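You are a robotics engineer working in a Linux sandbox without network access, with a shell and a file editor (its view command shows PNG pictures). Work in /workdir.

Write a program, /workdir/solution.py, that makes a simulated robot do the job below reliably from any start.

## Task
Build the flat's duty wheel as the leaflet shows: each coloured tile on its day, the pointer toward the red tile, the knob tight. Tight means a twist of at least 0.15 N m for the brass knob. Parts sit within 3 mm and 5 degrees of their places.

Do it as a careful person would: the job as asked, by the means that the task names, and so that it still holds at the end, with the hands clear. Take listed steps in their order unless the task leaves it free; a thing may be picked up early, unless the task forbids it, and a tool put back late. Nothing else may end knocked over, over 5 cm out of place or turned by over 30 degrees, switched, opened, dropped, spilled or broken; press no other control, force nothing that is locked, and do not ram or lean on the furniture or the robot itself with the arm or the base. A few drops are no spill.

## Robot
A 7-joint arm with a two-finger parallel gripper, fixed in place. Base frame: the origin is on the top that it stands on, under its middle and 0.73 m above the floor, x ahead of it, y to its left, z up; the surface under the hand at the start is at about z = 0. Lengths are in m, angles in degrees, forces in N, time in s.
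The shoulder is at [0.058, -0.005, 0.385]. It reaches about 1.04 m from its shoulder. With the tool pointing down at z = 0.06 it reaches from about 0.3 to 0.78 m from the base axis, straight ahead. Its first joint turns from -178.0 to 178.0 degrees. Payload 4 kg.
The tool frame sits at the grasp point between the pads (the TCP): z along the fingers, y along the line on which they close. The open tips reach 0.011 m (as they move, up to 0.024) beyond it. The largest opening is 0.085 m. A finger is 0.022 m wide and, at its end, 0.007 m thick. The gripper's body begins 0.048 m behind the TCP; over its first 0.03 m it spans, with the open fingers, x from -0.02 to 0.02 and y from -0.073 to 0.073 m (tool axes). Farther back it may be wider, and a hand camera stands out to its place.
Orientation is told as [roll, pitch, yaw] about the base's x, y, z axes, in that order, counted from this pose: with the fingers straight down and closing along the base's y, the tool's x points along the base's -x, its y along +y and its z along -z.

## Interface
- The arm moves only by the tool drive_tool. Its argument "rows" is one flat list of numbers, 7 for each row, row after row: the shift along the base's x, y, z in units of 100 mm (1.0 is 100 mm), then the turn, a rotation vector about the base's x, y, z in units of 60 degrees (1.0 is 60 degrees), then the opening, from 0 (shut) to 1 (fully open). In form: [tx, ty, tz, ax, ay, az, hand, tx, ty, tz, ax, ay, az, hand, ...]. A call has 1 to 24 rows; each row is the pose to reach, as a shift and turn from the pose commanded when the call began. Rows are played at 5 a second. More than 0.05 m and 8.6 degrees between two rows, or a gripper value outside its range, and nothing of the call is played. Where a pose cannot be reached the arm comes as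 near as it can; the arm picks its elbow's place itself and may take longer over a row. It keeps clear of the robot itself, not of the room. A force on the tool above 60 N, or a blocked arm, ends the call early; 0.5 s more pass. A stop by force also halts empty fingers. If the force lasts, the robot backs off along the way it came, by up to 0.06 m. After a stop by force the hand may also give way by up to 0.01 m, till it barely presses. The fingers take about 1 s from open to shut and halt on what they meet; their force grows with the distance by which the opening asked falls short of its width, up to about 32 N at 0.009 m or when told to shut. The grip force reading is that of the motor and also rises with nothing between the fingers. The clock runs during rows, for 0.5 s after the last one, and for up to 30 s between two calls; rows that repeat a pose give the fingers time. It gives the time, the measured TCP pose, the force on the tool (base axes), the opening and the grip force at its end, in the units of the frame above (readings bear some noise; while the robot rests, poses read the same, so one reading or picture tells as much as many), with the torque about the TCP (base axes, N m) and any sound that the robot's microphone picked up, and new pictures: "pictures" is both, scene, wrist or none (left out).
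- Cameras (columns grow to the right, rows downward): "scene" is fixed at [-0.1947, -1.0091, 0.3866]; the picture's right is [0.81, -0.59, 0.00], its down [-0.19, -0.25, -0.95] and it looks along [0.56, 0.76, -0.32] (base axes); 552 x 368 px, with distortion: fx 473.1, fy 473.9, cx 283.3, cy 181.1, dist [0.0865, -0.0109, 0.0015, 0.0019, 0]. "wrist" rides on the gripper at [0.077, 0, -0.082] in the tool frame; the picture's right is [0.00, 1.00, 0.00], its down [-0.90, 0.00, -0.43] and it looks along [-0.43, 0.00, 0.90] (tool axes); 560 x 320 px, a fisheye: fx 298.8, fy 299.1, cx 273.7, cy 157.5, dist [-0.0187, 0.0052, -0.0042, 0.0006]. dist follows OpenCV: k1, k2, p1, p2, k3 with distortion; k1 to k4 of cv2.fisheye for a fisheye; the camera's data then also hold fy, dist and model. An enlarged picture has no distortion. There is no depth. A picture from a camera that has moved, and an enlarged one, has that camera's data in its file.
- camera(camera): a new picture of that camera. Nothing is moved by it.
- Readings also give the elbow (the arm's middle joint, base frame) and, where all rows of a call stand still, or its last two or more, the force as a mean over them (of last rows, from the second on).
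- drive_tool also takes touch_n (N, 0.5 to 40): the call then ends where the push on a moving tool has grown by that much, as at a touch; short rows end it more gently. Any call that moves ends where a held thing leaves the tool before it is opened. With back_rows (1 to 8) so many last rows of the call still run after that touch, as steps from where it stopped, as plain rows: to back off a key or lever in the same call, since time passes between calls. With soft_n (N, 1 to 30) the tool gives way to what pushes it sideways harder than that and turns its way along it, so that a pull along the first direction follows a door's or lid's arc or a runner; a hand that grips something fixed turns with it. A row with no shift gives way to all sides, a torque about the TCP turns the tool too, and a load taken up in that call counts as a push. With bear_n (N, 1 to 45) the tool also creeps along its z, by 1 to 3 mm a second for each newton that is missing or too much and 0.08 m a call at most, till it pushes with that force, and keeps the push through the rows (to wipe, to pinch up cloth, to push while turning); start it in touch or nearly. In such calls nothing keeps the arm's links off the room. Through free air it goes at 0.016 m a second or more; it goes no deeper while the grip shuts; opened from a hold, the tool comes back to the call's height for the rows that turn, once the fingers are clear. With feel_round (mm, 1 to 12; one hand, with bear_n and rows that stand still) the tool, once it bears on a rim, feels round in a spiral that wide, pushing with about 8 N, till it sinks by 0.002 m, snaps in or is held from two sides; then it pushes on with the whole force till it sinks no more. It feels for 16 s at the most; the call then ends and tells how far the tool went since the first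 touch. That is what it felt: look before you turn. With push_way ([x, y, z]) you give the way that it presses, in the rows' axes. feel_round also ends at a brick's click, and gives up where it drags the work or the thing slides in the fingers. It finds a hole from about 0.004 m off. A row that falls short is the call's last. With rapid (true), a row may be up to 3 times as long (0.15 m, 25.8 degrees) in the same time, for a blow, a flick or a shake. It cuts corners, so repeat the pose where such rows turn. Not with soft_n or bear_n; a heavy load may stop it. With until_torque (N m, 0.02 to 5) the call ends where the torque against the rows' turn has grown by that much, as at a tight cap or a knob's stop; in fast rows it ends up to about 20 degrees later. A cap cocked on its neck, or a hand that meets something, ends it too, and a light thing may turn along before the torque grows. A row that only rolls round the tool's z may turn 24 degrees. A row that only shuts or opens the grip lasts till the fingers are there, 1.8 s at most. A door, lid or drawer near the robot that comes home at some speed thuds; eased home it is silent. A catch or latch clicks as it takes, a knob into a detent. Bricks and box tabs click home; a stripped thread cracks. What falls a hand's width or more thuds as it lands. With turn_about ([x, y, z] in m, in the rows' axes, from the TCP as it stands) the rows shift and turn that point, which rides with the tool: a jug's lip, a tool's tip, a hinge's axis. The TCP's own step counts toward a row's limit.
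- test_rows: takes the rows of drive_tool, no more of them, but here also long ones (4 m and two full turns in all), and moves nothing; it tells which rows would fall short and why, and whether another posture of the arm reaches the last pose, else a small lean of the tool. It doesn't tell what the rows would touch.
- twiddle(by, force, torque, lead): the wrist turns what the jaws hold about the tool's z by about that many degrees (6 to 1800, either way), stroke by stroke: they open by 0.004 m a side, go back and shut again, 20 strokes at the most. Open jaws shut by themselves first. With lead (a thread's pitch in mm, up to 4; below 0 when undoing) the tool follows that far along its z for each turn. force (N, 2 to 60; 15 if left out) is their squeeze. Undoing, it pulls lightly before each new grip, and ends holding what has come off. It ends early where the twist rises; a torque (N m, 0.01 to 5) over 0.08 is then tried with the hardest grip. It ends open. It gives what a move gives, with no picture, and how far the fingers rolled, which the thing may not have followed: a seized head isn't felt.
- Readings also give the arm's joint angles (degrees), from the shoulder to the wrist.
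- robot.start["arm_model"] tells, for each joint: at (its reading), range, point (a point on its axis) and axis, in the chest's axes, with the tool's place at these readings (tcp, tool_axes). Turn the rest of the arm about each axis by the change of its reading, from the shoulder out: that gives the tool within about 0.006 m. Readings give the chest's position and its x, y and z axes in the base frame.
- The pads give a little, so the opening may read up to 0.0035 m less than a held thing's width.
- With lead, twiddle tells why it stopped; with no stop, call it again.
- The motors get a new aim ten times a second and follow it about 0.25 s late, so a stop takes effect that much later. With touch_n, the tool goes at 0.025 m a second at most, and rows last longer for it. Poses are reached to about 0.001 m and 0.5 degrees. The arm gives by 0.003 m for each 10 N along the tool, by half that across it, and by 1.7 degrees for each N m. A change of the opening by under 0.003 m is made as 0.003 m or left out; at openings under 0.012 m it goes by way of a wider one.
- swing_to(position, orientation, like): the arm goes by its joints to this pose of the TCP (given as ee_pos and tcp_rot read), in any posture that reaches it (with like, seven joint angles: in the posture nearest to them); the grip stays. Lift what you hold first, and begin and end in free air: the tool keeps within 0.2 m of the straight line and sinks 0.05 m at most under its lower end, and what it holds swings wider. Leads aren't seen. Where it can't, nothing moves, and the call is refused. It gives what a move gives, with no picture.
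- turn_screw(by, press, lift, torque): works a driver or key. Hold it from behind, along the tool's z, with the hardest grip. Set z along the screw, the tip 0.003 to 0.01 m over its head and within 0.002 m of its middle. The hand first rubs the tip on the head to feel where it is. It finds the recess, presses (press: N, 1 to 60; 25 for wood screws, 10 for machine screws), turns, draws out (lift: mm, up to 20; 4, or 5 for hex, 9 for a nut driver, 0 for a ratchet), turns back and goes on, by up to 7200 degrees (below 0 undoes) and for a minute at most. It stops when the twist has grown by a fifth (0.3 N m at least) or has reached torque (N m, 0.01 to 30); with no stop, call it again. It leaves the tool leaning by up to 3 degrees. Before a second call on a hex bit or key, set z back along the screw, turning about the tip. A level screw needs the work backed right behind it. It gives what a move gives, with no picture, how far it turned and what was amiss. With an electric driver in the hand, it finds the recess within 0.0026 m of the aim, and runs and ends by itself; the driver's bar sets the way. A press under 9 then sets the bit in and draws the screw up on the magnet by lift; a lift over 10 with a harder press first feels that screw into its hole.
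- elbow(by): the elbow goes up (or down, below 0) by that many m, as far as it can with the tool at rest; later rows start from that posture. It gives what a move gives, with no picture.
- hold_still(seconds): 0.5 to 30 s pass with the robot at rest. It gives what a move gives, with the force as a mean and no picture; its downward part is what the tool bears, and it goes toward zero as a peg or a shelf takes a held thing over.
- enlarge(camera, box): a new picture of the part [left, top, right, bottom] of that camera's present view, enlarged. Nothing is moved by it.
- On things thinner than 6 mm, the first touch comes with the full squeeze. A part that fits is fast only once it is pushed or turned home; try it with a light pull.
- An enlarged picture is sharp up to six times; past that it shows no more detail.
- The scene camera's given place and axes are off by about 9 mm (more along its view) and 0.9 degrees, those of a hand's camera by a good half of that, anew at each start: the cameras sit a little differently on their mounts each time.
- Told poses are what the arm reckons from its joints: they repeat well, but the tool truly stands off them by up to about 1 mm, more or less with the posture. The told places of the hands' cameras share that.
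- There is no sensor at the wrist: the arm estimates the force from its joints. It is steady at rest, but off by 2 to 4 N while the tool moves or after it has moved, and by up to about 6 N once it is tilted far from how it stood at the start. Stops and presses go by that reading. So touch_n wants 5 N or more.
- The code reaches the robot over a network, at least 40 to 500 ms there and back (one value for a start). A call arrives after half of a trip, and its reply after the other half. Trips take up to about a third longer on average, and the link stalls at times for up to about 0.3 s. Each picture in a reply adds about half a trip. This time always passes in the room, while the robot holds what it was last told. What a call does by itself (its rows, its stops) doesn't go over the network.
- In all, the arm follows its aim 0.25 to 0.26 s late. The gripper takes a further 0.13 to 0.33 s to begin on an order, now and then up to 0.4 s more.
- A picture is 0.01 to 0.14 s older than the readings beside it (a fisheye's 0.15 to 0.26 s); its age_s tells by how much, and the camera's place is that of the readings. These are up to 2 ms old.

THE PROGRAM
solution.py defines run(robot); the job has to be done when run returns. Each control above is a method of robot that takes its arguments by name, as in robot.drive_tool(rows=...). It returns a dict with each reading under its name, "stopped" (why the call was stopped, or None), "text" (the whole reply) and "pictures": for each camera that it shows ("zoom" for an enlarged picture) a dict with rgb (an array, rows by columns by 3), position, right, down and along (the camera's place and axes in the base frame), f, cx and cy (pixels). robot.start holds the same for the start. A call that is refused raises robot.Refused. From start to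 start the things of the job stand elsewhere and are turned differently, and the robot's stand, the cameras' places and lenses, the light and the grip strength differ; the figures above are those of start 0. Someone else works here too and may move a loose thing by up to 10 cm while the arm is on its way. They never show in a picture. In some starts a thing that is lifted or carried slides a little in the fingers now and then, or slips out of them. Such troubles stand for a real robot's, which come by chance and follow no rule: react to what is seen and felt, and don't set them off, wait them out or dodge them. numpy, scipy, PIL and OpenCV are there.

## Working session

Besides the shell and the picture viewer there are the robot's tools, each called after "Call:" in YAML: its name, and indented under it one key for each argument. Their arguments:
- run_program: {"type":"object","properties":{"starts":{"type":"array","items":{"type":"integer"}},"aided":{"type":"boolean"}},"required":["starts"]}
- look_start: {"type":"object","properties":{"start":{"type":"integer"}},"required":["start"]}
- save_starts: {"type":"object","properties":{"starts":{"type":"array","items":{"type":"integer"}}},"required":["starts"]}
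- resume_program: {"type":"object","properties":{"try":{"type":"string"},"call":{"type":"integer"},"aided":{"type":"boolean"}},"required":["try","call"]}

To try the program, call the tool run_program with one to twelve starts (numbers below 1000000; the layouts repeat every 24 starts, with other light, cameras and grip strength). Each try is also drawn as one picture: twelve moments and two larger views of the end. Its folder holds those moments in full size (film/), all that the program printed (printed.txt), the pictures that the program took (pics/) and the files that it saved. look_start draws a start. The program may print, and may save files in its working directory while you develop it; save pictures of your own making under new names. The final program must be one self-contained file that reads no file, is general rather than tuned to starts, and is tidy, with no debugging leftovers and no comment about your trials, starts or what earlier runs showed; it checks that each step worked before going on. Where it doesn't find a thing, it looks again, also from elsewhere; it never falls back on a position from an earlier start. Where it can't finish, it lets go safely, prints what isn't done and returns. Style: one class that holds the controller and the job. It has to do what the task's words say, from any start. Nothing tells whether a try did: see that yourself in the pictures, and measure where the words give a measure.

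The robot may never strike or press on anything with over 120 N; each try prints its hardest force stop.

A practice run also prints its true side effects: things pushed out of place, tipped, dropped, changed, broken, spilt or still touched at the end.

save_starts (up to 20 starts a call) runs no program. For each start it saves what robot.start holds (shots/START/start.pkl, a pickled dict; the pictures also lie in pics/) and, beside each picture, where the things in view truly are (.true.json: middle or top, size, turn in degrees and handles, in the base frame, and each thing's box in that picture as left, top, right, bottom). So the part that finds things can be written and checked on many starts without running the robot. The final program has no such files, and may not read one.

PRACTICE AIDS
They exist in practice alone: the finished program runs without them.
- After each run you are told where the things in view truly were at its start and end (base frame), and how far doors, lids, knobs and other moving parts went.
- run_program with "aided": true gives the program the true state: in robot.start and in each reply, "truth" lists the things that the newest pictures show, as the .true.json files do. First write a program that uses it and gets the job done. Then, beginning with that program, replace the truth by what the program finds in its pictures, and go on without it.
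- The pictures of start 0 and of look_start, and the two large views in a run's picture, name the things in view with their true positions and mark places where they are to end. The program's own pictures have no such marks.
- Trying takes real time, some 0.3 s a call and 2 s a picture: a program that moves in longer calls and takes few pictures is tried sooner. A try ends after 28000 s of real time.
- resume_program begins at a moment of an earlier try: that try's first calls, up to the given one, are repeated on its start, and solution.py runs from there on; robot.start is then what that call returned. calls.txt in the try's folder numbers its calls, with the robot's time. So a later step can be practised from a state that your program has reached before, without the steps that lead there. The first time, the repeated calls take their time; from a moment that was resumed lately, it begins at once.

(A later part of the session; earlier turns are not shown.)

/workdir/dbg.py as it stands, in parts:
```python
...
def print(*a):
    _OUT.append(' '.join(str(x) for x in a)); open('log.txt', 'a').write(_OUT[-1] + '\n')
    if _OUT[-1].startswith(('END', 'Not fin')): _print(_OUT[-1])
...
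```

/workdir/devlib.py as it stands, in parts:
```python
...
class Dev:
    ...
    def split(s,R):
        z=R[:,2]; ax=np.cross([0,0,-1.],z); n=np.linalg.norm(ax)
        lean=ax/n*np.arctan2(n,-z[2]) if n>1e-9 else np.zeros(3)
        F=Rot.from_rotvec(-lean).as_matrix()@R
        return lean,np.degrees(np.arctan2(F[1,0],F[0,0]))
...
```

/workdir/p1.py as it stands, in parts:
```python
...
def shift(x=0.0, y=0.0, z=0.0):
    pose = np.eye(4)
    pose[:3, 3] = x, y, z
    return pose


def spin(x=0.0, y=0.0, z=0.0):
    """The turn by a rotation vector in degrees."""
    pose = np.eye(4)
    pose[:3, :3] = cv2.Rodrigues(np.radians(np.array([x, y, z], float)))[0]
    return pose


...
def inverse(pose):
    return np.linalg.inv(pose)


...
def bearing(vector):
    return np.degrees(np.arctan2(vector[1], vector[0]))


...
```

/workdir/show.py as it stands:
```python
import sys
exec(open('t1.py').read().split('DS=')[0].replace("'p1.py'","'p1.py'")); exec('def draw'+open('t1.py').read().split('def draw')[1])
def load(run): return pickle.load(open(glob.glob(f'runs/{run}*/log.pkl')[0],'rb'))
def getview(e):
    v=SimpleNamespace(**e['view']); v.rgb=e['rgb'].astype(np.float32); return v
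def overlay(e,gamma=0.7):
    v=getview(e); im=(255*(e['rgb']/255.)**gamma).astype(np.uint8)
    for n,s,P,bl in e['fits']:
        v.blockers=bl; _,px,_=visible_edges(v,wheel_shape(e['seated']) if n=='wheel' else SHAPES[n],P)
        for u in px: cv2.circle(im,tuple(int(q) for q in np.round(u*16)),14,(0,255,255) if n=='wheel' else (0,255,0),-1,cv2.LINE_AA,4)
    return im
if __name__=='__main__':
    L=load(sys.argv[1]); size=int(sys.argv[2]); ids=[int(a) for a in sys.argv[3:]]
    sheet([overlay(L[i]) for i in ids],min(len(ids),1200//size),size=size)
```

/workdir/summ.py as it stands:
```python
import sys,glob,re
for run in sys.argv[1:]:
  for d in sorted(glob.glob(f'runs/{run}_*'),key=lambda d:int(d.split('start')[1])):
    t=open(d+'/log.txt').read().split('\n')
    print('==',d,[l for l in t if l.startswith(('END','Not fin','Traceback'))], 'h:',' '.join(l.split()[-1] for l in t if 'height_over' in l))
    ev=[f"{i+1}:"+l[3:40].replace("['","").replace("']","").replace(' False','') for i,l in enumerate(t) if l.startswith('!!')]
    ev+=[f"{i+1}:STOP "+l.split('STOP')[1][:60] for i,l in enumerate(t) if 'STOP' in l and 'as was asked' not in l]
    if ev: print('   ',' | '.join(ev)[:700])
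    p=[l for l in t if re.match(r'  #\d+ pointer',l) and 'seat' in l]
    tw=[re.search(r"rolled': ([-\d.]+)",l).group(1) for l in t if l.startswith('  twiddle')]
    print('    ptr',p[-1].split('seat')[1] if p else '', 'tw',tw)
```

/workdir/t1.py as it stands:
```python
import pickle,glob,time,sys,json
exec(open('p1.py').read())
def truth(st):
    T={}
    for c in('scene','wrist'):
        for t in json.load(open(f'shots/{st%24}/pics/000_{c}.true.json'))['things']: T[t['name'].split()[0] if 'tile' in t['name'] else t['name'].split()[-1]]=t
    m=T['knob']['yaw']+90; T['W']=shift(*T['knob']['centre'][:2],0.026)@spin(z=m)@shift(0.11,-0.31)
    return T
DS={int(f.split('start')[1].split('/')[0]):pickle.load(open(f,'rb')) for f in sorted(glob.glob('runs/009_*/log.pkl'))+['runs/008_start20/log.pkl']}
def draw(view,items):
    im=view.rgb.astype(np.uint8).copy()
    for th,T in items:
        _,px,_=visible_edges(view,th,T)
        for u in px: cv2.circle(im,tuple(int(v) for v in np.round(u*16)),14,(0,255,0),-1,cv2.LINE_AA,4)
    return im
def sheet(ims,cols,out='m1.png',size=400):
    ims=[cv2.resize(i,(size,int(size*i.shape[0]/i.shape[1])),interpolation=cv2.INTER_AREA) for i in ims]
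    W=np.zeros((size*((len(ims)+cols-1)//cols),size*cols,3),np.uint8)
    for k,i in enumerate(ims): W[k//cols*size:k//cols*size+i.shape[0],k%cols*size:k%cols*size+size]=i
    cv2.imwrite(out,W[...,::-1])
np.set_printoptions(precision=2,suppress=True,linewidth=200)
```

Call:
run_program:
  starts: [25,26,27,29,30,31,32,34,36,37,38,39]
  aided: true

```text
start 25: the program ran to its end; ended at 553 s after 226 calls; force stops 0; side effects: none; picture: runs/017_start25/film.png
truly, at the start (base frame, m): red duty tile middle [0.43, -0.535, 0.016], turned 144.0 degrees; blue duty tile middle [0.294, -0.027, 0.016], turned 17.0 degrees; white duty tile middle [0.325, -0.658, 0.016], turned 41.0 degrees; green duty tile middle [0.402, -0.127, 0.016], turned 180.0 degrees; orange duty tile middle [0.407, 0.028, 0.016], turned -87.0 degrees; purple duty tile middle [0.285, -0.525, 0.016], turned -99.0 degrees; yellow duty tile middle [0.285, -0.125, 0.016], turned -87.0 degrees; wooden collar middle [0.185, -0.125, 0.017], turned -90.0 degrees; black pointer middle [0.195, -0.642, 0.023], turned -180.0 degrees; brass knob middle [0.185, -0.015, 0.021], turned -90.0 degrees; duty wheel base middle [0.309, -0.325, 0.037], turned -90.0 degrees; grey craft mat middle [0.295, -0.325, 0.009], turned -90.0 degrees
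truly, at the end (base frame, m): red duty tile middle [0.364, -0.325, 0.034], turned -90.0 degrees; blue duty tile middle [0.338, -0.38, 0.034], turned -141.0 degrees; white duty tile middle [0.279, -0.393, 0.034], turned 167.0 degrees; green duty tile middle [0.232, -0.356, 0.034], turned 116.0 degrees; orange duty tile middle [0.232, -0.295, 0.034], turned 64.0 degrees; purple duty tile middle [0.279, -0.257, 0.034], turned 13.0 degrees; yellow duty tile middle [0.338, -0.271, 0.034], turned -38.0 degrees; wooden collar middle [0.295, -0.325, 0.035], turned -94.0 degrees; black pointer middle [0.311, -0.325, 0.049], turned -90.0 degrees; brass knob middle [0.295, -0.325, 0.067], turned -130.0 degrees; duty wheel base middle [0.308, -0.325, 0.037], turned -90.0 degrees; grey craft mat middle [0.295, -0.325, 0.009], turned -90.0 degrees; duty wheel leaflet middle [0.637, -0.411, 0.133], turned -85.0 degrees
END t 552.6 seated 10

start 26: the program ran to its end; ended at 563 s after 217 calls; force stops 0; side effects: none; picture: runs/017_start26/film.png
truly, at the start (base frame, m): red duty tile middle [0.398, -0.527, 0.016], turned -15.0 degrees; blue duty tile middle [0.285, 0.005, 0.016], turned -102.0 degrees; white duty tile middle [0.318, -0.637, 0.016], turned -117.0 degrees; green duty tile middle [0.402, -0.137, 0.016], turned 65.0 degrees; orange duty tile middle [0.415, 0.026, 0.016], turned 154.0 degrees; purple duty tile middle [0.285, -0.525, 0.016], turned -99.0 degrees; yellow duty tile middle [0.285, -0.125, 0.016], turned -87.0 degrees; wooden collar middle [0.185, -0.125, 0.017], turned -90.0 degrees; black pointer middle [0.195, -0.642, 0.023], turned -180.0 degrees; brass knob middle [0.185, -0.015, 0.021], turned -90.0 degrees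; duty wheel leaflet middle [0.635, -0.387, 0.133], turned -96.0 degrees; duty wheel base middle [0.309, -0.325, 0.037], turned -90.0 degrees; grey craft mat middle [0.295, -0.325, 0.009], turned -90.0 degrees
truly, at the end (base frame, m): red duty tile middle [0.364, -0.326, 0.034], turned -90.0 degrees; blue duty tile middle [0.338, -0.38, 0.034], turned -142.0 degrees; white duty tile middle [0.278, -0.394, 0.034], turned 167.0 degrees; green duty tile middle [0.231, -0.356, 0.034], turned 115.0 degrees; orange duty tile middle [0.231, -0.295, 0.034], turned 63.0 degrees; purple duty tile middle [0.279, -0.258, 0.034], turned 13.0 degrees; yellow duty tile middle [0.338, -0.271, 0.034], turned -39.0 degrees; wooden collar middle [0.294, -0.326, 0.035], turned -97.0 degrees; black pointer middle [0.311, -0.326, 0.049], turned -90.0 degrees; brass knob middle [0.294, -0.326, 0.067], turned -147.0 degrees; duty wheel base middle [0.308, -0.326, 0.037], turned -90.0 degrees; grey craft mat middle [0.295, -0.325, 0.009], turned -90.0 degrees; duty wheel leaflet middle [0.635, -0.387, 0.133], turned -96.0 degrees
END t 563.4 seated 10

start 27: the program ran to its end; ended at 733 s after 267 calls; force stops 0; side effects: none; picture: runs/017_start27/film.png
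truly, at the start (base frame, m): red duty tile middle [0.412, -0.539, 0.016], turned -102.0 degrees; blue duty tile middle [0.303, 0.053, 0.016], turned -107.0 degrees; white duty tile middle [0.376, -0.746, 0.016], turned -27.0 degrees; green duty tile middle [0.417, -0.12, 0.016], turned -94.0 degrees; orange duty tile middle [0.457, 0.029, 0.016], turned 19.0 degrees; purple duty tile middle [0.285, -0.525, 0.016], turned -99.0 degrees; yellow duty tile middle [0.285, -0.125, 0.016], turned -87.0 degrees; wooden collar middle [0.114, -0.412, 0.013], turned 85.0 degrees; black pointer middle [0.195, -0.642, 0.023], turned -180.0 degrees; brass knob middle [0.185, -0.015, 0.021], turned -90.0 degrees; duty wheel leaflet middle [0.624, -0.357, 0.133], turned -76.0 degrees; duty wheel base middle [0.309, -0.325, 0.037], turned -90.0 degrees; grey craft mat middle [0.295, -0.325, 0.009], turned -90.0 degrees
truly, at the end (base frame, m): red duty tile middle [0.365, -0.325, 0.034], turned -90.0 degrees; blue duty tile middle [0.338, -0.38, 0.034], turned -141.0 degrees; white duty tile middle [0.279, -0.393, 0.034], turned 167.0 degrees; green duty tile middle [0.232, -0.356, 0.034], turned 116.0 degrees; orange duty tile middle [0.232, -0.295, 0.034], turned 64.0 degrees; purple duty tile middle [0.279, -0.257, 0.034], turned 13.0 degrees; yellow duty tile middle [0.338, -0.271, 0.034], turned -39.0 degrees; wooden collar middle [0.295, -0.325, 0.035], turned 52.0 degrees; black pointer middle [0.311, -0.326, 0.049], turned -90.0 degrees; brass knob middle [0.295, -0.325, 0.067], turned -92.0 degrees; duty wheel base middle [0.308, -0.325, 0.037], turned -90.0 degrees; grey craft mat middle [0.295, -0.325, 0.009], turned -90.0 degrees; duty wheel leaflet middle [0.624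, -0.357, 0.133], turned -76.0 degrees
END t 732.5 seated 10

start 29: the program ran to its end; ended at 673 s after 263 calls; force stops 0; side effects: none; picture: runs/017_start29/film.png
truly, at the start (base frame, m): red duty tile middle [0.38, -0.525, 0.016], turned -82.0 degrees; blue duty tile middle [0.295, 0.091, 0.016], turned 119.0 degrees; white duty tile middle [0.281, -0.654, 0.016], turned 138.0 degrees; green duty tile middle [0.38, -0.125, 0.016], turned -76.0 degrees; orange duty tile middle [0.476, 0.015, 0.013], turned -48.0 degrees; purple duty tile middle [0.285, -0.525, 0.016], turned -99.0 degrees; yellow duty tile middle [0.285, -0.125, 0.016], turned -87.0 degrees; wooden collar middle [0.185, -0.125, 0.017], turned -90.0 degrees; black pointer middle [0.195, -0.642, 0.023], turned -180.0 degrees; brass knob middle [0.185, -0.015, 0.021], turned -90.0 degrees; duty wheel base middle [0.309, -0.325, 0.037], turned -90.0 degrees; grey craft mat middle [0.295, -0.325, 0.009], turned -90.0 degrees; duty wheel leaflet middle [0.628, -0.316, 0.133], turned -76.0 degrees
truly, at the end (base frame, m): red duty tile middle [0.361, -0.326, 0.034], turned -89.0 degrees; blue duty tile middle [0.335, -0.38, 0.034], turned -141.0 degrees; white duty tile middle [0.276, -0.394, 0.034], turned 167.0 degrees; green duty tile middle [0.229, -0.356, 0.034], turned 115.0 degrees; orange duty tile middle [0.229, -0.296, 0.034], turned 65.0 degrees; purple duty tile middle [0.276, -0.258, 0.034], turned 13.0 degrees; yellow duty tile middle [0.335, -0.271, 0.034], turned -38.0 degrees; wooden collar middle [0.292, -0.326, 0.035], turned -96.0 degrees; black pointer middle [0.308, -0.326, 0.049], turned -90.0 degrees; brass knob middle [0.292,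 -0.326, 0.067], turned -149.0 degrees; duty wheel base middle [0.305, -0.326, 0.037], turned -90.0 degrees; grey craft mat middle [0.295, -0.325, 0.009], turned -90.0 degrees; duty wheel leaflet middle [0.628, -0.316, 0.133], turned -76.0 degrees
END t 672.5 seated 10

start 30: the program ran to its end; ended at 535 s after 210 calls; force stops 0; side effects: none; picture: runs/017_start30/film.png
truly, at the start (base frame, m): red duty tile middle [0.41, -0.491, 0.016], turned -37.0 degrees; blue duty tile middle [0.316, 0.146, 0.016], turned -172.0 degrees; white duty tile middle [0.344, -0.598, 0.016], turned 72.0 degrees; green duty tile middle [0.418, -0.068, 0.016], turned -144.0 degrees; orange duty tile middle [0.385, 0.039, 0.016], turned -133.0 degrees; purple duty tile middle [0.285, -0.475, 0.016], turned -99.0 degrees; yellow duty tile middle [0.285, -0.075, 0.016], turned -87.0 degrees; wooden collar middle [0.122, -0.305, 0.015], turned -28.0 degrees; black pointer middle [0.195, -0.592, 0.023], turned -180.0 degrees; brass knob middle [0.185, 0.035, 0.021], turned -90.0 degrees; duty wheel leaflet middle [0.633, -0.346, 0.133], turned -77.0 degrees; duty wheel base middle [0.309, -0.275, 0.037], turned -90.0 degrees
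truly, at the end (base frame, m): red duty tile middle [0.365, -0.275, 0.034], turned -90.0 degrees; blue duty tile middle [0.338, -0.329, 0.034], turned -141.0 degrees; white duty tile middle [0.279, -0.343, 0.034], turned 167.0 degrees; green duty tile middle [0.232, -0.305, 0.034], turned 116.0 degrees; orange duty tile middle [0.233, -0.245, 0.034], turned 64.0 degrees; purple duty tile middle [0.28, -0.207, 0.034], turned 13.0 degrees; yellow duty tile middle [0.339, -0.22, 0.034], turned -39.0 degrees; wooden collar middle [0.296, -0.275, 0.035], turned -78.0 degrees; black pointer middle [0.312, -0.275, 0.049], turned -90.0 degrees; brass knob middle [0.295, -0.275, 0.067], turned -168.0 degrees; duty wheel base middle [0.309, -0.275, 0.037], turned -90.0 degrees; grey craft mat middle [0.295, -0.275, 0.009], turned -90.0 degrees; duty wheel leaflet middle [0.633, -0.346, 0.133], turned -77.0 degrees
END t 534.9 seated 10

start 31: the program ran to its end; ended at 510 s after 196 calls; force stops 0; side effects: none; picture: runs/017_start31/film.png
truly, at the start (base frame, m): red duty tile middle [0.38, -0.525, 0.016], turned -82.0 degrees; blue duty tile middle [0.306, 0.067, 0.016], turned -14.0 degrees; white duty tile middle [0.446, -0.675, 0.016], turned -99.0 degrees; green duty tile middle [0.449, -0.121, 0.016], turned 115.0 degrees; orange duty tile middle [0.434, 0.077, 0.016], turned 149.0 degrees; purple duty tile middle [0.285, -0.525, 0.016], turned -99.0 degrees; yellow duty tile middle [0.304, -0.119, 0.016], turned 23.0 degrees; wooden collar middle [0.126, -0.408, 0.016], turned 128.0 degrees; black pointer middle [0.195, -0.642, 0.023], turned -180.0 degrees; brass knob middle [0.185, -0.015, 0.021], turned -90.0 degrees; duty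 wheel leaflet middle [0.627, -0.316, 0.133], turned -93.0 degrees; duty wheel base middle [0.309, -0.325, 0.037], turned -90.0 degrees
truly, at the end (base frame, m): red duty tile middle [0.366, -0.325, 0.034], turned -90.0 degrees; blue duty tile middle [0.339, -0.38, 0.034], turned -141.0 degrees; white duty tile middle [0.281, -0.393, 0.034], turned 167.0 degrees; green duty tile middle [0.233, -0.356, 0.034], turned 116.0 degrees; orange duty tile middle [0.233, -0.295, 0.034], turned 64.0 degrees; purple duty tile middle [0.281, -0.257, 0.034], turned 13.0 degrees; yellow duty tile middle [0.34, -0.271, 0.034], turned -39.0 degrees; wooden collar middle [0.296, -0.326, 0.035], turned 82.0 degrees; black pointer middle [0.312, -0.325, 0.049], turned -90.0 degrees; brass knob middle [0.296, -0.325, 0.067], turned -142.0 degrees; duty wheel base middle [0.309, -0.325, 0.037], turned -90.0 degrees; grey craft mat middle [0.295, -0.325, 0.009], turned -90.0 degrees; duty wheel leaflet middle [0.627, -0.316, 0.133], turned -93.0 degrees
END t 509.8 seated 10

start 32: the program ran to its end; ended at 542 s after 206 calls; force stops 0; side effects: none; picture: runs/017_start32/film.png
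truly, at the start (base frame, m): red duty tile middle [0.411, -0.515, 0.016], turned 137.0 degrees; blue duty tile middle [0.288, -0.016, 0.016], turned -40.0 degrees; white duty tile middle [0.418, -0.627, 0.016], turned -83.0 degrees; green duty tile middle [0.38, -0.125, 0.016], turned -76.0 degrees; orange duty tile middle [0.423, 0.059, 0.016], turned -27.0 degrees; purple duty tile middle [0.285, -0.525, 0.016], turned -99.0 degrees; yellow duty tile middle [0.285, -0.125, 0.016], turned -87.0 degrees; wooden collar middle [0.067, -0.325, 0.009], turned 113.0 degrees; black pointer middle [0.195, -0.642, 0.023], turned -180.0 degrees; brass knob middle [0.185, -0.015, 0.021], turned -90.0 degrees; duty wheel base middle [0.309, -0.325, 0.037], turned -90.0 degrees; grey craft mat middle [0.295, -0.325, 0.009], turned -90.0 degrees; duty wheel leaflet middle [0.61, -0.34, 0.133], turned -89.0 degrees
truly, at the end (base frame, m): red duty tile middle [0.365, -0.325, 0.034], turned -90.0 degrees; blue duty tile middle [0.339, -0.379, 0.034], turned -141.0 degrees; white duty tile middle [0.28, -0.393, 0.034], turned 167.0 degrees; green duty tile middle [0.232, -0.355, 0.034], turned 116.0 degrees; orange duty tile middle [0.232, -0.295, 0.034], turned 65.0 degrees; purple duty tile middle [0.279, -0.257, 0.034], turned 13.0 degrees; yellow duty tile middle [0.338, -0.27, 0.034], turned -38.0 degrees; wooden collar middle [0.295, -0.325, 0.035], turned 152.0 degrees; black pointer middle [0.311, -0.325, 0.049], turned -90.0 degrees; brass knob middle [0.295, -0.325, 0.067], turned -148.0 degrees; duty wheel base middle [0.309, -0.325, 0.037], turned -90.0 degrees; grey craft mat middle [0.295, -0.325, 0.009], turned -90.0 degrees; duty wheel leaflet middle [0.61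, -0.34, 0.133], turned -89.0 degrees
END t 542.0 seated 10

start 34: the program ran to its end; ended at 545 s after 195 calls; force stops 0; side effects: none; picture: runs/017_start34/film.png
truly, at the start (base frame, m): red duty tile middle [0.366, -0.535, 0.016], turned 90.0 degrees; blue duty tile middle [0.307, 0.044, 0.016], turned 161.0 degrees; white duty tile middle [0.142, -0.685, 0.016], turned -88.0 degrees; green duty tile middle [0.424, -0.129, 0.016], turned -3.0 degrees; orange duty tile middle [0.407, 0.074, 0.016], turned -91.0 degrees; purple duty tile middle [0.285, -0.525, 0.016], turned -99.0 degrees; yellow duty tile middle [0.285, -0.125, 0.016], turned -87.0 degrees; wooden collar middle [0.185, -0.125, 0.017], turned -90.0 degrees; black pointer middle [0.195, -0.642, 0.023], turned -180.0 degrees; brass knob middle [0.185, -0.015, 0.021], turned -90.0 degrees; duty wheel base middle [0.309, -0.325, 0.037], turned -90.0 degrees; grey craft mat middle [0.295, -0.325, 0.009], turned -90.0 degrees; duty wheel leaflet middle [0.617, -0.391, 0.133], turned -82.0 degrees
truly, at the end (base frame, m): red duty tile middle [0.365, -0.324, 0.034], turned -90.0 degrees; blue duty tile middle [0.339, -0.379, 0.034], turned -141.0 degrees; white duty tile middle [0.28, -0.393, 0.034], turned 167.0 degrees; green duty tile middle [0.233, -0.355, 0.034], turned 116.0 degrees; orange duty tile middle [0.232, -0.295, 0.034], turned 64.0 degrees; purple duty tile middle [0.279, -0.257, 0.034], turned 14.0 degrees; yellow duty tile middle [0.339, -0.27, 0.034], turned -38.0 degrees; wooden collar middle [0.296, -0.325, 0.035], turned -95.0 degrees; black pointer middle [0.312, -0.325, 0.049], turned -90.0 degrees; brass knob middle [0.295, -0.325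, 0.067], turned -150.0 degrees; duty wheel base middle [0.309, -0.325, 0.037], turned -90.0 degrees; grey craft mat middle [0.295, -0.325, 0.009], turned -90.0 degrees; duty wheel leaflet middle [0.617, -0.391, 0.133], turned -82.0 degrees
END t 544.4 seated 10

start 36: the program ran to its end; ended at 622 s after 219 calls; force stops 0; side effects: none; picture: runs/017_start36/film.png
truly, at the start (base frame, m): red duty tile middle [0.437, -0.476, 0.016], turned 167.0 degrees; blue duty tile middle [0.375, 0.107, 0.016], turned -89.0 degrees; white duty tile middle [0.333, -0.652, 0.016], turned 66.0 degrees; green duty tile middle [0.391, -0.096, 0.016], turned 84.0 degrees; orange duty tile middle [0.452, 0.087, 0.016], turned -96.0 degrees; purple duty tile middle [0.285, -0.475, 0.016], turned -99.0 degrees; yellow duty tile middle [0.285, -0.075, 0.016], turned -87.0 degrees; wooden collar middle [0.185, -0.075, 0.017], turned -90.0 degrees; black pointer middle [0.195, -0.592, 0.023], turned -180.0 degrees; brass knob middle [0.185, 0.035, 0.021], turned -90.0 degrees; duty wheel base middle [0.309, -0.275, 0.037], turned -90.0 degrees; grey craft mat middle [0.295, -0.275, 0.009], turned -90.0 degrees; duty wheel leaflet middle [0.635, -0.218, 0.133], turned -96.0 degrees
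truly, at the end (base frame, m): red duty tile middle [0.278, -0.367, 0.033], turned -117.0 degrees; blue duty tile middle [0.23, -0.403, 0.033], turned -169.0 degrees; white duty tile middle [0.171, -0.389, 0.033], turned 140.0 degrees; green duty tile middle [0.147, -0.334, 0.033], turned 88.0 degrees; orange duty tile middle [0.174, -0.28, 0.033], turned 37.0 degrees; purple duty tile middle [0.233, -0.268, 0.033], turned -14.0 degrees; yellow duty tile middle [0.279, -0.306, 0.033], turned -65.0 degrees; wooden collar middle [0.216, -0.336, 0.035], turned -127.0 degrees; black pointer middle [0.231, -0.343, 0.049], turned -117.0 degrees; brass knob middle [0.216, -0.335, 0.067], turned 177.0 degrees; duty wheel base middle [0.228, -0.341, 0.036], turned -117.0 degrees; grey craft mat middle [0.295, -0.275, 0.009], turned -90.0 degrees; duty wheel leaflet middle [0.635, -0.218, 0.133], turned -96.0 degrees
END t 621.9 seated 10

start 37: the program ran to its end; ended at 559 s after 200 calls; force stops 0; side effects: none; picture: runs/017_start37/film.png
truly, at the start (base frame, m): red duty tile middle [0.418, -0.523, 0.016], turned 141.0 degrees; blue duty tile middle [0.285, 0.005, 0.016], turned -102.0 degrees; white duty tile middle [0.452, -0.622, 0.016], turned -25.0 degrees; green duty tile middle [0.431, -0.138, 0.016], turned 17.0 degrees; orange duty tile middle [0.472, 0.041, 0.013], turned 147.0 degrees; purple duty tile middle [0.285, -0.525, 0.016], turned -99.0 degrees; yellow duty tile middle [0.289, -0.148, 0.016], turned 100.0 degrees; wooden collar middle [0.185, -0.125, 0.017], turned -90.0 degrees; black pointer middle [0.195, -0.642, 0.023], turned -180.0 degrees; brass knob middle [0.185, -0.015, 0.021], turned -90.0 degrees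; duty wheel base middle [0.309, -0.325, 0.037], turned -90.0 degrees; grey craft mat middle [0.295, -0.325, 0.009], turned -90.0 degrees; duty wheel leaflet middle [0.634, -0.342, 0.133], turned -85.0 degrees
truly, at the end (base frame, m): red duty tile middle [0.365, -0.325, 0.034], turned -90.0 degrees; blue duty tile middle [0.339, -0.38, 0.034], turned -141.0 degrees; white duty tile middle [0.28, -0.394, 0.034], turned 167.0 degrees; green duty tile middle [0.232, -0.356, 0.034], turned 116.0 degrees; orange duty tile middle [0.232, -0.296, 0.034], turned 64.0 degrees; purple duty tile middle [0.28, -0.258, 0.034], turned 13.0 degrees; yellow duty tile middle [0.339, -0.271, 0.034], turned -38.0 degrees; wooden collar middle [0.295, -0.326, 0.035], turned -100.0 degrees; black pointer middle [0.311, -0.325, 0.049], turned -90.0 degrees; brass knob middle [0.295, -0.326, 0.067], turned -132.0 degrees; duty wheel base middle [0.308, -0.326, 0.037], turned -90.0 degrees; grey craft mat middle [0.295, -0.325, 0.009], turned -90.0 degrees; duty wheel leaflet middle [0.634, -0.342, 0.133], turned -85.0 degrees
END t 559.0 seated 10

start 38: the program ran to its end; ended at 128 s after 69 calls; force stops 0; side effects: none; picture: runs/017_start38/film.png
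truly, at the start (base frame, m): red duty tile middle [0.441, -0.53, 0.016], turned -117.0 degrees; blue duty tile middle [0.285, 0.005, 0.016], turned -102.0 degrees; white duty tile middle [0.301, -0.696, 0.016], turned 82.0 degrees; green duty tile middle [0.464, -0.144, 0.015], turned -87.0 degrees; orange duty tile middle [0.373, 0.047, 0.016], turned 89.0 degrees; purple duty tile middle [0.285, -0.525, 0.016], turned -99.0 degrees; yellow duty tile middle [0.285, -0.125, 0.016], turned -87.0 degrees; wooden collar middle [0.185, -0.125, 0.017], turned -90.0 degrees; black pointer middle [0.195, -0.642, 0.023], turned -180.0 degrees; brass knob middle [0.185, -0.015, 0.021], turned -90.0 degrees; duty wheel base middle [0.309, -0.325, 0.037], turned -90.0 degrees; grey craft mat middle [0.295, -0.325, 0.009], turned -90.0 degrees
truly, at the end (base frame, m): red duty tile middle [0.365, -0.325, 0.034], turned -89.0 degrees; blue duty tile middle [0.339, -0.38, 0.034], turned -141.0 degrees; white duty tile middle [0.28, -0.393, 0.034], turned 167.0 degrees; green duty tile middle [0.465, -0.144, 0.015], turned -87.0 degrees; orange duty tile middle [0.373, 0.047, 0.016], turned 89.0 degrees; purple duty tile middle [0.285, -0.525, 0.016], turned -99.0 degrees; yellow duty tile middle [0.285, -0.125, 0.016], turned -87.0 degrees; wooden collar middle [0.185, -0.125, 0.017], turned -90.0 degrees; black pointer middle [0.195, -0.642, 0.023], turned -180.0 degrees; brass knob middle [0.185, -0.015, 0.021], turned -90.0 degrees; duty wheel leaflet middle [0.63, -0.261, 0.133], turned -82.0 degrees; duty wheel base middle [0.309, -0.325, 0.037], turned -90.0 degrees; grey craft mat middle [0.295, -0.325, 0.009], turned -90.0 degrees
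Not finished: there is no room for the fingers at the green. Still to do: green, orange, purple, yellow, collar, pointer, knob
END t 128.3 seated 3

start 39: the program ran to its end; ended at 515 s after 191 calls; force stops 0; side effects: none; picture: runs/017_start39/film.png
truly, at the start (base frame, m): red duty tile middle [0.423, -0.474, 0.016], turned -43.0 degrees; blue duty tile middle [0.314, 0.145, 0.016], turned -105.0 degrees; white duty tile middle [0.331, -0.65, 0.016], turned 18.0 degrees; green duty tile middle [0.414, -0.099, 0.016], turned 93.0 degrees; orange duty tile middle [0.451, 0.045, 0.016], turned -176.0 degrees; purple duty tile middle [0.285, -0.475, 0.016], turned -99.0 degrees; yellow duty tile middle [0.285, -0.075, 0.016], turned -87.0 degrees; wooden collar middle [0.132, -0.289, 0.017], turned 153.0 degrees; black pointer middle [0.195, -0.592, 0.023], turned -180.0 degrees; brass knob middle [0.185, 0.035, 0.021], turned -90.0 degrees; duty wheel leaflet middle [0.632, -0.271, 0.133], turned -77.0 degrees; duty wheel base middle [0.309, -0.275, 0.037], turned -90.0 degrees; grey craft mat middle [0.295, -0.275, 0.009], turned -90.0 degrees
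truly, at the end (base frame, m): red duty tile middle [0.365, -0.274, 0.034], turned -90.0 degrees; blue duty tile middle [0.339, -0.329, 0.034], turned -141.0 degrees; white duty tile middle [0.28, -0.343, 0.034], turned 167.0 degrees; green duty tile middle [0.233, -0.305, 0.034], turned 116.0 degrees; orange duty tile middle [0.233, -0.244, 0.034], turned 64.0 degrees; purple duty tile middle [0.28, -0.207, 0.034], turned 13.0 degrees; yellow duty tile middle [0.339, -0.22, 0.034], turned -38.0 degrees; wooden collar middle [0.296, -0.275, 0.035], turned 146.0 degrees; black pointer middle [0.312, -0.275, 0.049], turned -90.0 degrees; brass knob middle [0.296, -0.274, 0.067], turned -164.0 degrees; duty wheel base middle [0.309, -0.274, 0.037], turned -90.0 degrees; grey craft mat middle [0.295, -0.275, 0.009], turned -90.0 degrees; duty wheel leaflet middle [0.632, -0.271, 0.133], turned -77.0 degrees
END t 515.4 seated 10
```

```bash
cd /workdir; python3 summ.py 017 | grep -v "^    ptr" | sed 's/stopped in row//; s/runs.017_//' | cut -c1-420
```

```text
== start25 ['END t 552.6 seated 10'] h: -0.6 -0.4 0.7 -0.1 0.1 0.5 0.6 -0.4 10.8 10.8 1.1 7.8
    148:line_up [] t159 | 149:push_home [] t159 | 219:line_up [] t224 | 220:push_home [] t224 | 296:wiggle pointer (0.0013,) | 300:wiggle pointer (0.002,) | 145:STOP   16: the held thing left the tool; the comman | 216:STOP  stopped in row 4: the held thing left the tool; the command | 319:STOP  stopped in row 5: the held thing left the tool; the command
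== start26 ['END t 563.4 seated 10'] h: -0.2 0.2 1.0 -0.3 -0.3 0.3 0.2 26.1 -0.1 10.7 10.7 10.5 10.4 11.6 11.6 1.7 7.4
    115:take green t139 | 250:wiggle collar (0.0013,) | 282:wiggle pointer (0.0013,) | 286:wiggle pointer (0.002,) | 290:wiggle pointer (0.0013,) | 303:wiggle pointer (0.0013,) | 307:wiggle pointer (0.002,)
== start27 ['END t 732.5 seated 10'] h: 1.4 1.4 1.4 1.5 1.9 1.7 1.4 1.0 12.1 11.5 2.2 2.1 12.5 12.4 12.4 12.4 12.5 12.3 2.6 2.5 11.1 1.4 8.2
    253:wiggle pointer (0.0013,) | 257:wiggle pointer (0.002,) | 261:wiggle pointer (0.0013,) | 274:wiggle pointer (0.0013,) | 278:wiggle pointer (0.002,) | 282:wiggle pointer (0.0013,) | 295:wiggle pointer (0.0013,) | 299:wiggle pointer (0.002,) | 303:wiggle pointer (0.0013,) | 307:push_home [] t402 | 339:wiggle pointer (0.0013,) | 375:line_up [] t489 | 376:push_home [] t489 | 392:take knob t509 | 372:STOP   8: the 
== start29 ['END t 672.5 seated 10'] h: -0.4 -0.1 1.1 -0.2 0.2 -0.1 -0.0 36.1 25.7 -0.3 10.6 10.1 10.0 9.7 23.0 12.0 11.9 11.8 23.1 11.8 11.7 11.5 0.5 7.2
    91:line_up [] t120 | 92:push_home [] t120 | 264:wiggle collar (0.0013,) | 268:wiggle collar (0.002,) | 300:wiggle pointer (0.0013,) | 304:wiggle pointer (0.002,) | 308:wiggle pointer (0.0013,) | 325:wiggle pointer (0.0013,) | 329:wiggle pointer (0.002,) | 333:wiggle pointer (0.0013,) | 346:wiggle pointer (0.0013,) | 350:wiggle pointer (0.002,) | 354:wiggle pointer (0.0013,) | 358:push_home [] t402 | 88:STOP   6: 
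== start30 ['END t 534.9 seated 10'] h: -0.3 -0.2 0.1 -0.1 -0.3 -0.4 0.1 34.9 24.9 -1.3 10.8 0.7 7.2
    236:wiggle collar (0.0013,) | 240:wiggle collar (0.002,) | 272:wiggle pointer (0.0013,) | 309:line_up [] t315 | 310:push_home [] t315
== start31 ['END t 509.8 seated 10'] h: -0.2 -0.1 1.7 0.2 -0.4 -0.1 0.3 35.5 -0.8 0.7 6.4
    251:wiggle collar (0.0013,)
== start32 ['END t 542.0 seated 10'] h: -0.1 -0.6 1.0 0.2 0.2 0.3 -0.1 25.1 -0.7 10.5 0.7 7.0
    62:take blue t85 | 258:wiggle collar (0.0013,) | 286:wiggle pointer (0.0013,)
== start34 ['END t 544.4 seated 10'] h: -0.3 -0.3 1.3 -0.7 0.2 0.3 0.3 -0.2 0.5 7.7
    190:take yellow t227
== start36 ['END t 621.9 seated 10'] h: 0.0 -0.1 0.7 -0.5 -0.2 -0.1 0.1 -0.4 10.4 0.3 7.4
    65:line_up [] t102 | 66:push_home [] t102 | 111:take white t158 | 151:take green t207 | 297:wiggle pointer (0.0013,) | 148:STOP   7: the held thing left the tool; the command
== start37 ['END t 559.0 seated 10'] h: -0.1 0.5 0.9 -0.6 -0.0 0.5 0.4 -0.4 10.9 0.9 7.6
    219:line_up [] t258 | 220:push_home [] t258 | 276:wiggle pointer (0.0013,) | 216:STOP   6: the held thing left the tool; the command
== start38 ['Not finished: there is no room for the fingers at the green. Still to do: green, orange, purple, yellow, collar, pointer, knob', 'END t 128.3 seated 3'] h: -0.0 0.2 0.3
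== start39 ['END t 515.4 seated 10'] h: 0.1 -0.2 0.3 -0.4 0.0 -0.3 -0.0 -0.5 0.9 7.3
```

```bash
cd /workdir && sed -n '58,80p' runs/017_start36/log.txt | cut -c1-170; echo; grep -nE "plan green|green 0\.|find_surr" runs/017_start38/log.txt | cut -c1-150; python3 show.py 017_start38 500 $(grep -E "#[0-9]+ green" runs/017_start38/log.txt | tail -1 | sed 's/.*#\([0-9]*\) .*/\1/') 7
```

```text
    t91 play n2  [373.7 107.9 33.1 y90.6 t4.0] err 0.1 0.1 F[1.8, 0.8, 1.5] o0.0525 j7 -13.1 
    t94 play n8 {'touch_n': 8} [373.8 107.8 64.6 y90.6 t4.0] err 0.2 0.0 F[0.9, 0.9, 0.8] o0.0525 j7 -7.3 
take ['blue'] True t94
    t102 play n29  [340.2 -329.4 70.4 y38.7 t3.8] err 1.3 0.4 F[5.5, 1.7, 2.2] o0.0525 j7 31.5 
  #16 blue 0.76 [339.5 -330.4 38.3 y-141.3 t0.5] hsv [222.     0.69   0.36] inhand [0.9 -0.2 -32.1 y180.0 t4.3] was [0.6 -0.0 -24.8 y-180.0 t4.0] seat [-0.8 1.2 12.4 y0.2
  grip True [0.9 -0.3 -32.2 y-180.0 t4.1]
  #16 wheel 0.10 [304.0 -280.0 25.5 y-0.6 t0.0]
!! line_up [] False t102
!! push_home [] False t102
    t106 play n15  [395.4 -456.3 51.8 y-50.2 t4.0] err 0.4 0.3 F[1.9, 0.7, 1.1] o0.0525 j7 -17.9 
    t109 play n13 {'touch_n': 6} [395.5 -456.2 40.4 y-50.3 t4.1] err 12.3 0.3 F[0.3, 1.1, -0.7] o0.0525 j7 -18.1 STOP stopped in row 9: the force on the tool changed by a
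    t111 play n2  [395.4 -456.3 40.3 y-50.3 t4.1] err 0.2 0.0 F[0.4, 0.6, -1.4] o0.0611 j7 -18.1 
    t113 play n5  [399.0 -460.0 115.8 y-50.3 t4.0] err 0.7 0.1 F[1.4, -2.2, 1.2] o0.0611 j7 -15.8 
set_aside [] None t113
    t116 play n9  [342.8 -332.8 400.4 y-49.1 t17.4] err 0.4 0.5 F[1.8, -1.7, 0.2] o0.0853 j7 -9.3 
    t118 play n7  [221.1 -346.6 221.5 y-64.7 t11.6] err 0.8 0.3 F[2.8, -1.7, 0.4] o0.0853 j7 -25.6 
  #18 wheel 0.76 [215.8 -336.4 26.0 y-26.9 t0.1]
find_wheel [] None t118
  plan blue ('[394.3 -455.3 32.3 y-50.3 t0.1]', 3, '[0.0 0.0 -24.1 y-180.0 t0.0]', 0.068)
    t123 play n8  [394.4 -456.2 107.1 y-50.3 t0.1] err 0.8 0.1 F[1.9, -0.9, 0.5] o0.0853 j7 -17.7 
  #19 blue 0.80 [394.5 -456.9 8.2 y129.5 t0.2] hsv [223.1    0.53   0.62]  
  plan blue ('[394.5 -456.9 32.3 y-50.5 t0.0]', 3, '[0.0 0.0 -24.1 y-180.0 t0.0]', 0.068)
    t125 play n5  [394.7 -457.2 62.2 y-50.3 t0.1] err 0.4 0.2 F[1.7, 1.6, 1.2] o0.0684 j7 -18.4 

100:  plan green ('[461.9 -145.5 30.2 y93.3 t5.0]', 113, '[0.0 0.8 -26.3 y-180.0 t5.0]', 0.068)
102:  #21 green 0.84 [463.2 -144.7 7.5 y-86.8 t16.4] hsv [104.34   0.59   0.19]  
103:  plan green None
```

View /workdir/m1.png

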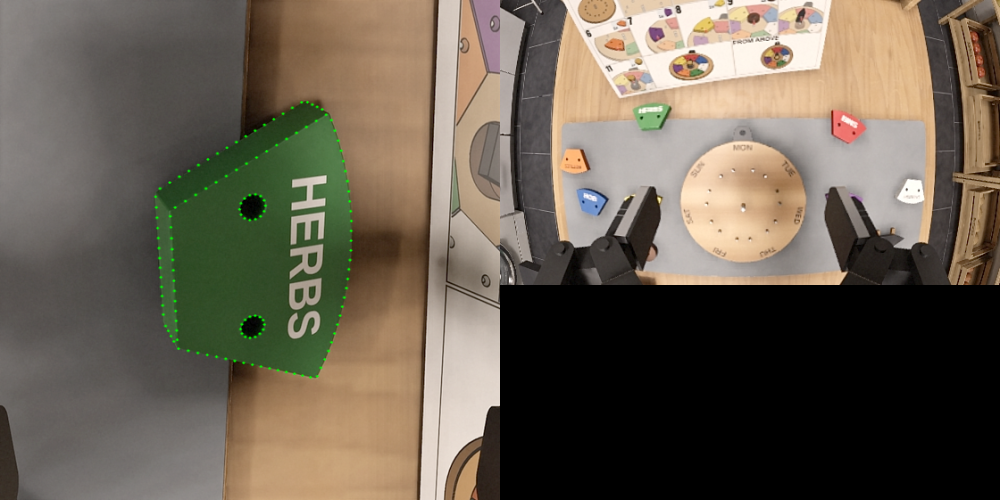

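```bash
cd /workdir && for s in 29 26; do echo == $s; grep -E "pointer 0|height_over|grip True|#.* wheel" runs/017_start$s/log.txt | awk '/pointer/{p=1} p' | grep -v "grip True" | sed 's/hsv \[[^]]*\]//; s/ was \[[^]]*\]//; s/  */ /g' | head -34 | awk '/height_over/{printf "%s ", $2; next} {print}' | cut -c1-170; done
```

```text
== 29
 #48 pointer 0.79 [195.7 -636.9 15.5 y-89.6 t3.6] 
 #49 pointer 0.79 [311.2 -323.5 71.6 y-0.2 t1.0] inhand [1.8 0.9 -26.9 y-0.1 t1.0] seat [1.8 1.0 27.8 y-0.3 t1.0]
 #49 wheel 0.62 [295.4 -324.5 25.5 y0.1 t0.1]
 #50 pointer 0.76 [307.9 -325.0 70.0 y-0.2 t3.4] inhand [0.7 0.6 -28.1 y-0.1 t3.6] seat [-1.5 -0.5 26.2 y-0.3 t3.4]
 #50 wheel 0.61 [295.3 -324.6 25.2 y0.1 t0.1]
10.6 10.1 10.0 9.7  #51 pointer 0.81 [306.9 -325.5 70.7 y0.2 t5.0] inhand [0.3 0.5 -27.4 y-0.1 t5.1] seat [-2.4 -0.9 27.0 y0.1 t5.0]
 #51 wheel 0.61 [294.6 -325.1 25.5 y0.1 t0.1]
 #52 pointer 0.81 [305.9 -325.6 68.3 y0.1 t5.0] inhand [0.7 0.4 -27.4 y-0.1 t4.8] seat [-2.7 -0.6 24.5 y-0.0 t5.0]
 #52 wheel 0.59 [294.6 -325.0 25.5 y0.1 t0.0]
23.0 12.0 11.9 11.8  #53 pointer 0.83 [305.7 -325.4 68.6 y-0.1 t4.9] inhand [0.6 0.5 -27.3 y-0.1 t4.9] seat [-2.9 -0.4 24.8 y-0.2 t4.9]
 #53 wheel 0.60 [293.4 -325.2 25.4 y0.2 t0.0]
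23.1 11.8 11.7 11.5  #55 wheel 0.73 [291.7 -325.2 25.7 y0.1 t0.0]
 #56 pointer 0.79 [353.3 -502.3 7.6 y-59.6 t3.4] 
 #57 pointer 0.80 [307.0 -323.8 70.6 y-0.2 t0.7] inhand [1.5 1.0 -27.7 y-0.0 t0.9] seat [1.3 1.3 27.0 y-0.3 t0.7]
 #57 wheel 0.61 [291.6 -324.8 25.4 y0.1 t0.1]
 #58 pointer 0.77 [304.5 -325.4 70.0 y-0.3 t3.3] inhand [0.1 0.4 -29.1 y-0.1 t3.4] seat [-1.1 -0.6 26.4 y-0.4 t3.3]
 #58 wheel 0.62 [291.4 -324.8 25.4 y0.1 t0.1]
0.5  #59 wheel 0.71 [291.5 -325.1 25.3 y0.1 t0.1]
 #59 pointer 0.72 [305.0 -325.1 44.4 y0.1 t0.3] seat [-0.5 -0.0 0.7 y-0.0 t0.3]
 #62 wheel 0.64 [291.5 -325.1 25.4 y0.1 t0.1]
7.2 
== 26
 #45 pointer 0.82 [194.8 -639.6 18.4 y-89.8 t2.8] 
 #46 pointer 0.81 [308.5 -324.0 70.8 y-0.3 t0.4] inhand [-0.9 1.0 -27.5 y-0.1 t0.2] seat [-0.9 0.6 26.9 y-0.5 t0.4]
 #46 wheel 0.64 [295.2 -324.3 25.5 y0.1 t0.0]
 #47 pointer 0.79 [309.2 -324.7 71.2 y0.2 t0.3] inhand [-0.6 0.9 -27.6 y-0.0 t0.2] seat [-0.0 -0.5 27.3 y0.0 t0.3]
 #47 wheel 0.64 [295.4 -324.8 25.4 y0.2 t0.0]
10.7 10.7 10.5 10.4  #48 pointer 0.81 [308.8 -324.5 72.1 y0.2 t0.8] inhand [-1.2 0.9 -27.2 y-0.1 t0.8] seat [-0.6 0.3 28.2 y0.0 t0.8]
 #48 wheel 0.62 [294.6 -325.1 25.7 y0.2 t0.0]
11.6 11.6 1.7  #49 wheel 0.70 [294.6 -325.5 25.6 y0.1 t0.1]
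 #49 pointer 0.71 [307.9 -325.6 44.9 y0.2 t0.3] seat [-0.7 -0.1 1.0 y0.2 t0.3]
 #52 wheel 0.66 [295.0 -325.5 26.1 y0.0 t0.3]
7.4  #53 wheel 0.67 [293.7 -325.3 25.2 y-0.0 t0.2]
 #54 wheel 0.68 [294.0 -325.3 25.4 y0.0 t0.2]
 #54 pointer 0.73 [306.9 -325.2 43.7 y0.2 t0.2] seat [-1.1 0.1 -0.2 y0.2 t0.2]
```

```bash
cd /workdir && cat > t11.py <<'E'
import sys; sys.argv=['x']
exec(open('show.py').read().split("if __name__")[0])
T={25:(.637,-.411,-85),26:(.635,-.387,-96),27:(.624,-.357,-76),29:(.628,-.316,-76),30:(.633,-.346,-77),31:(.627,-.316,-93),32:(.61,-.34,-89),34:(.617,-.391,-82),36:(.635,-.218,-96),37:(.634,-.342,-85),38:(.63,-.261,-82),39:(.632,-.271,-77)}
for st,(x,y,a) in T.items():
    L=load(f'017_start{st}'); P=[p for p,s in L[9]['view']['blockers'] if s.high==0.21][0]
    F=shift(x,y)@spin(z=a+90); D=inverse(F)@P
    print(st,(D[:2,3]*1e3).round(1),round(bearing(D[:,0]),1),end=' | ')
E
python3 t11.py
```

```text
25 [-95.2   6.6] -0.4 | 26 [-94.6   3.1] 0.1 | 27 [-94.5  -1. ] 0.5 | 29 [-96.3   5.3] 0.0 | 30 [-94.2   2.4] 0.8 | 31 [-92.9  -0. ] -0.9 | 32 [-92.8  -0.2] 1.3 | 34 [-93.9  -1.9] 0.1 | 36 [-95.4   2.8] 0.0 | 37 [-92.7  -0.7] 1.2 | 38 [-96.5   3.4] -0.0 | 39 [-93.5  -0.8] 1.1 | 
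```

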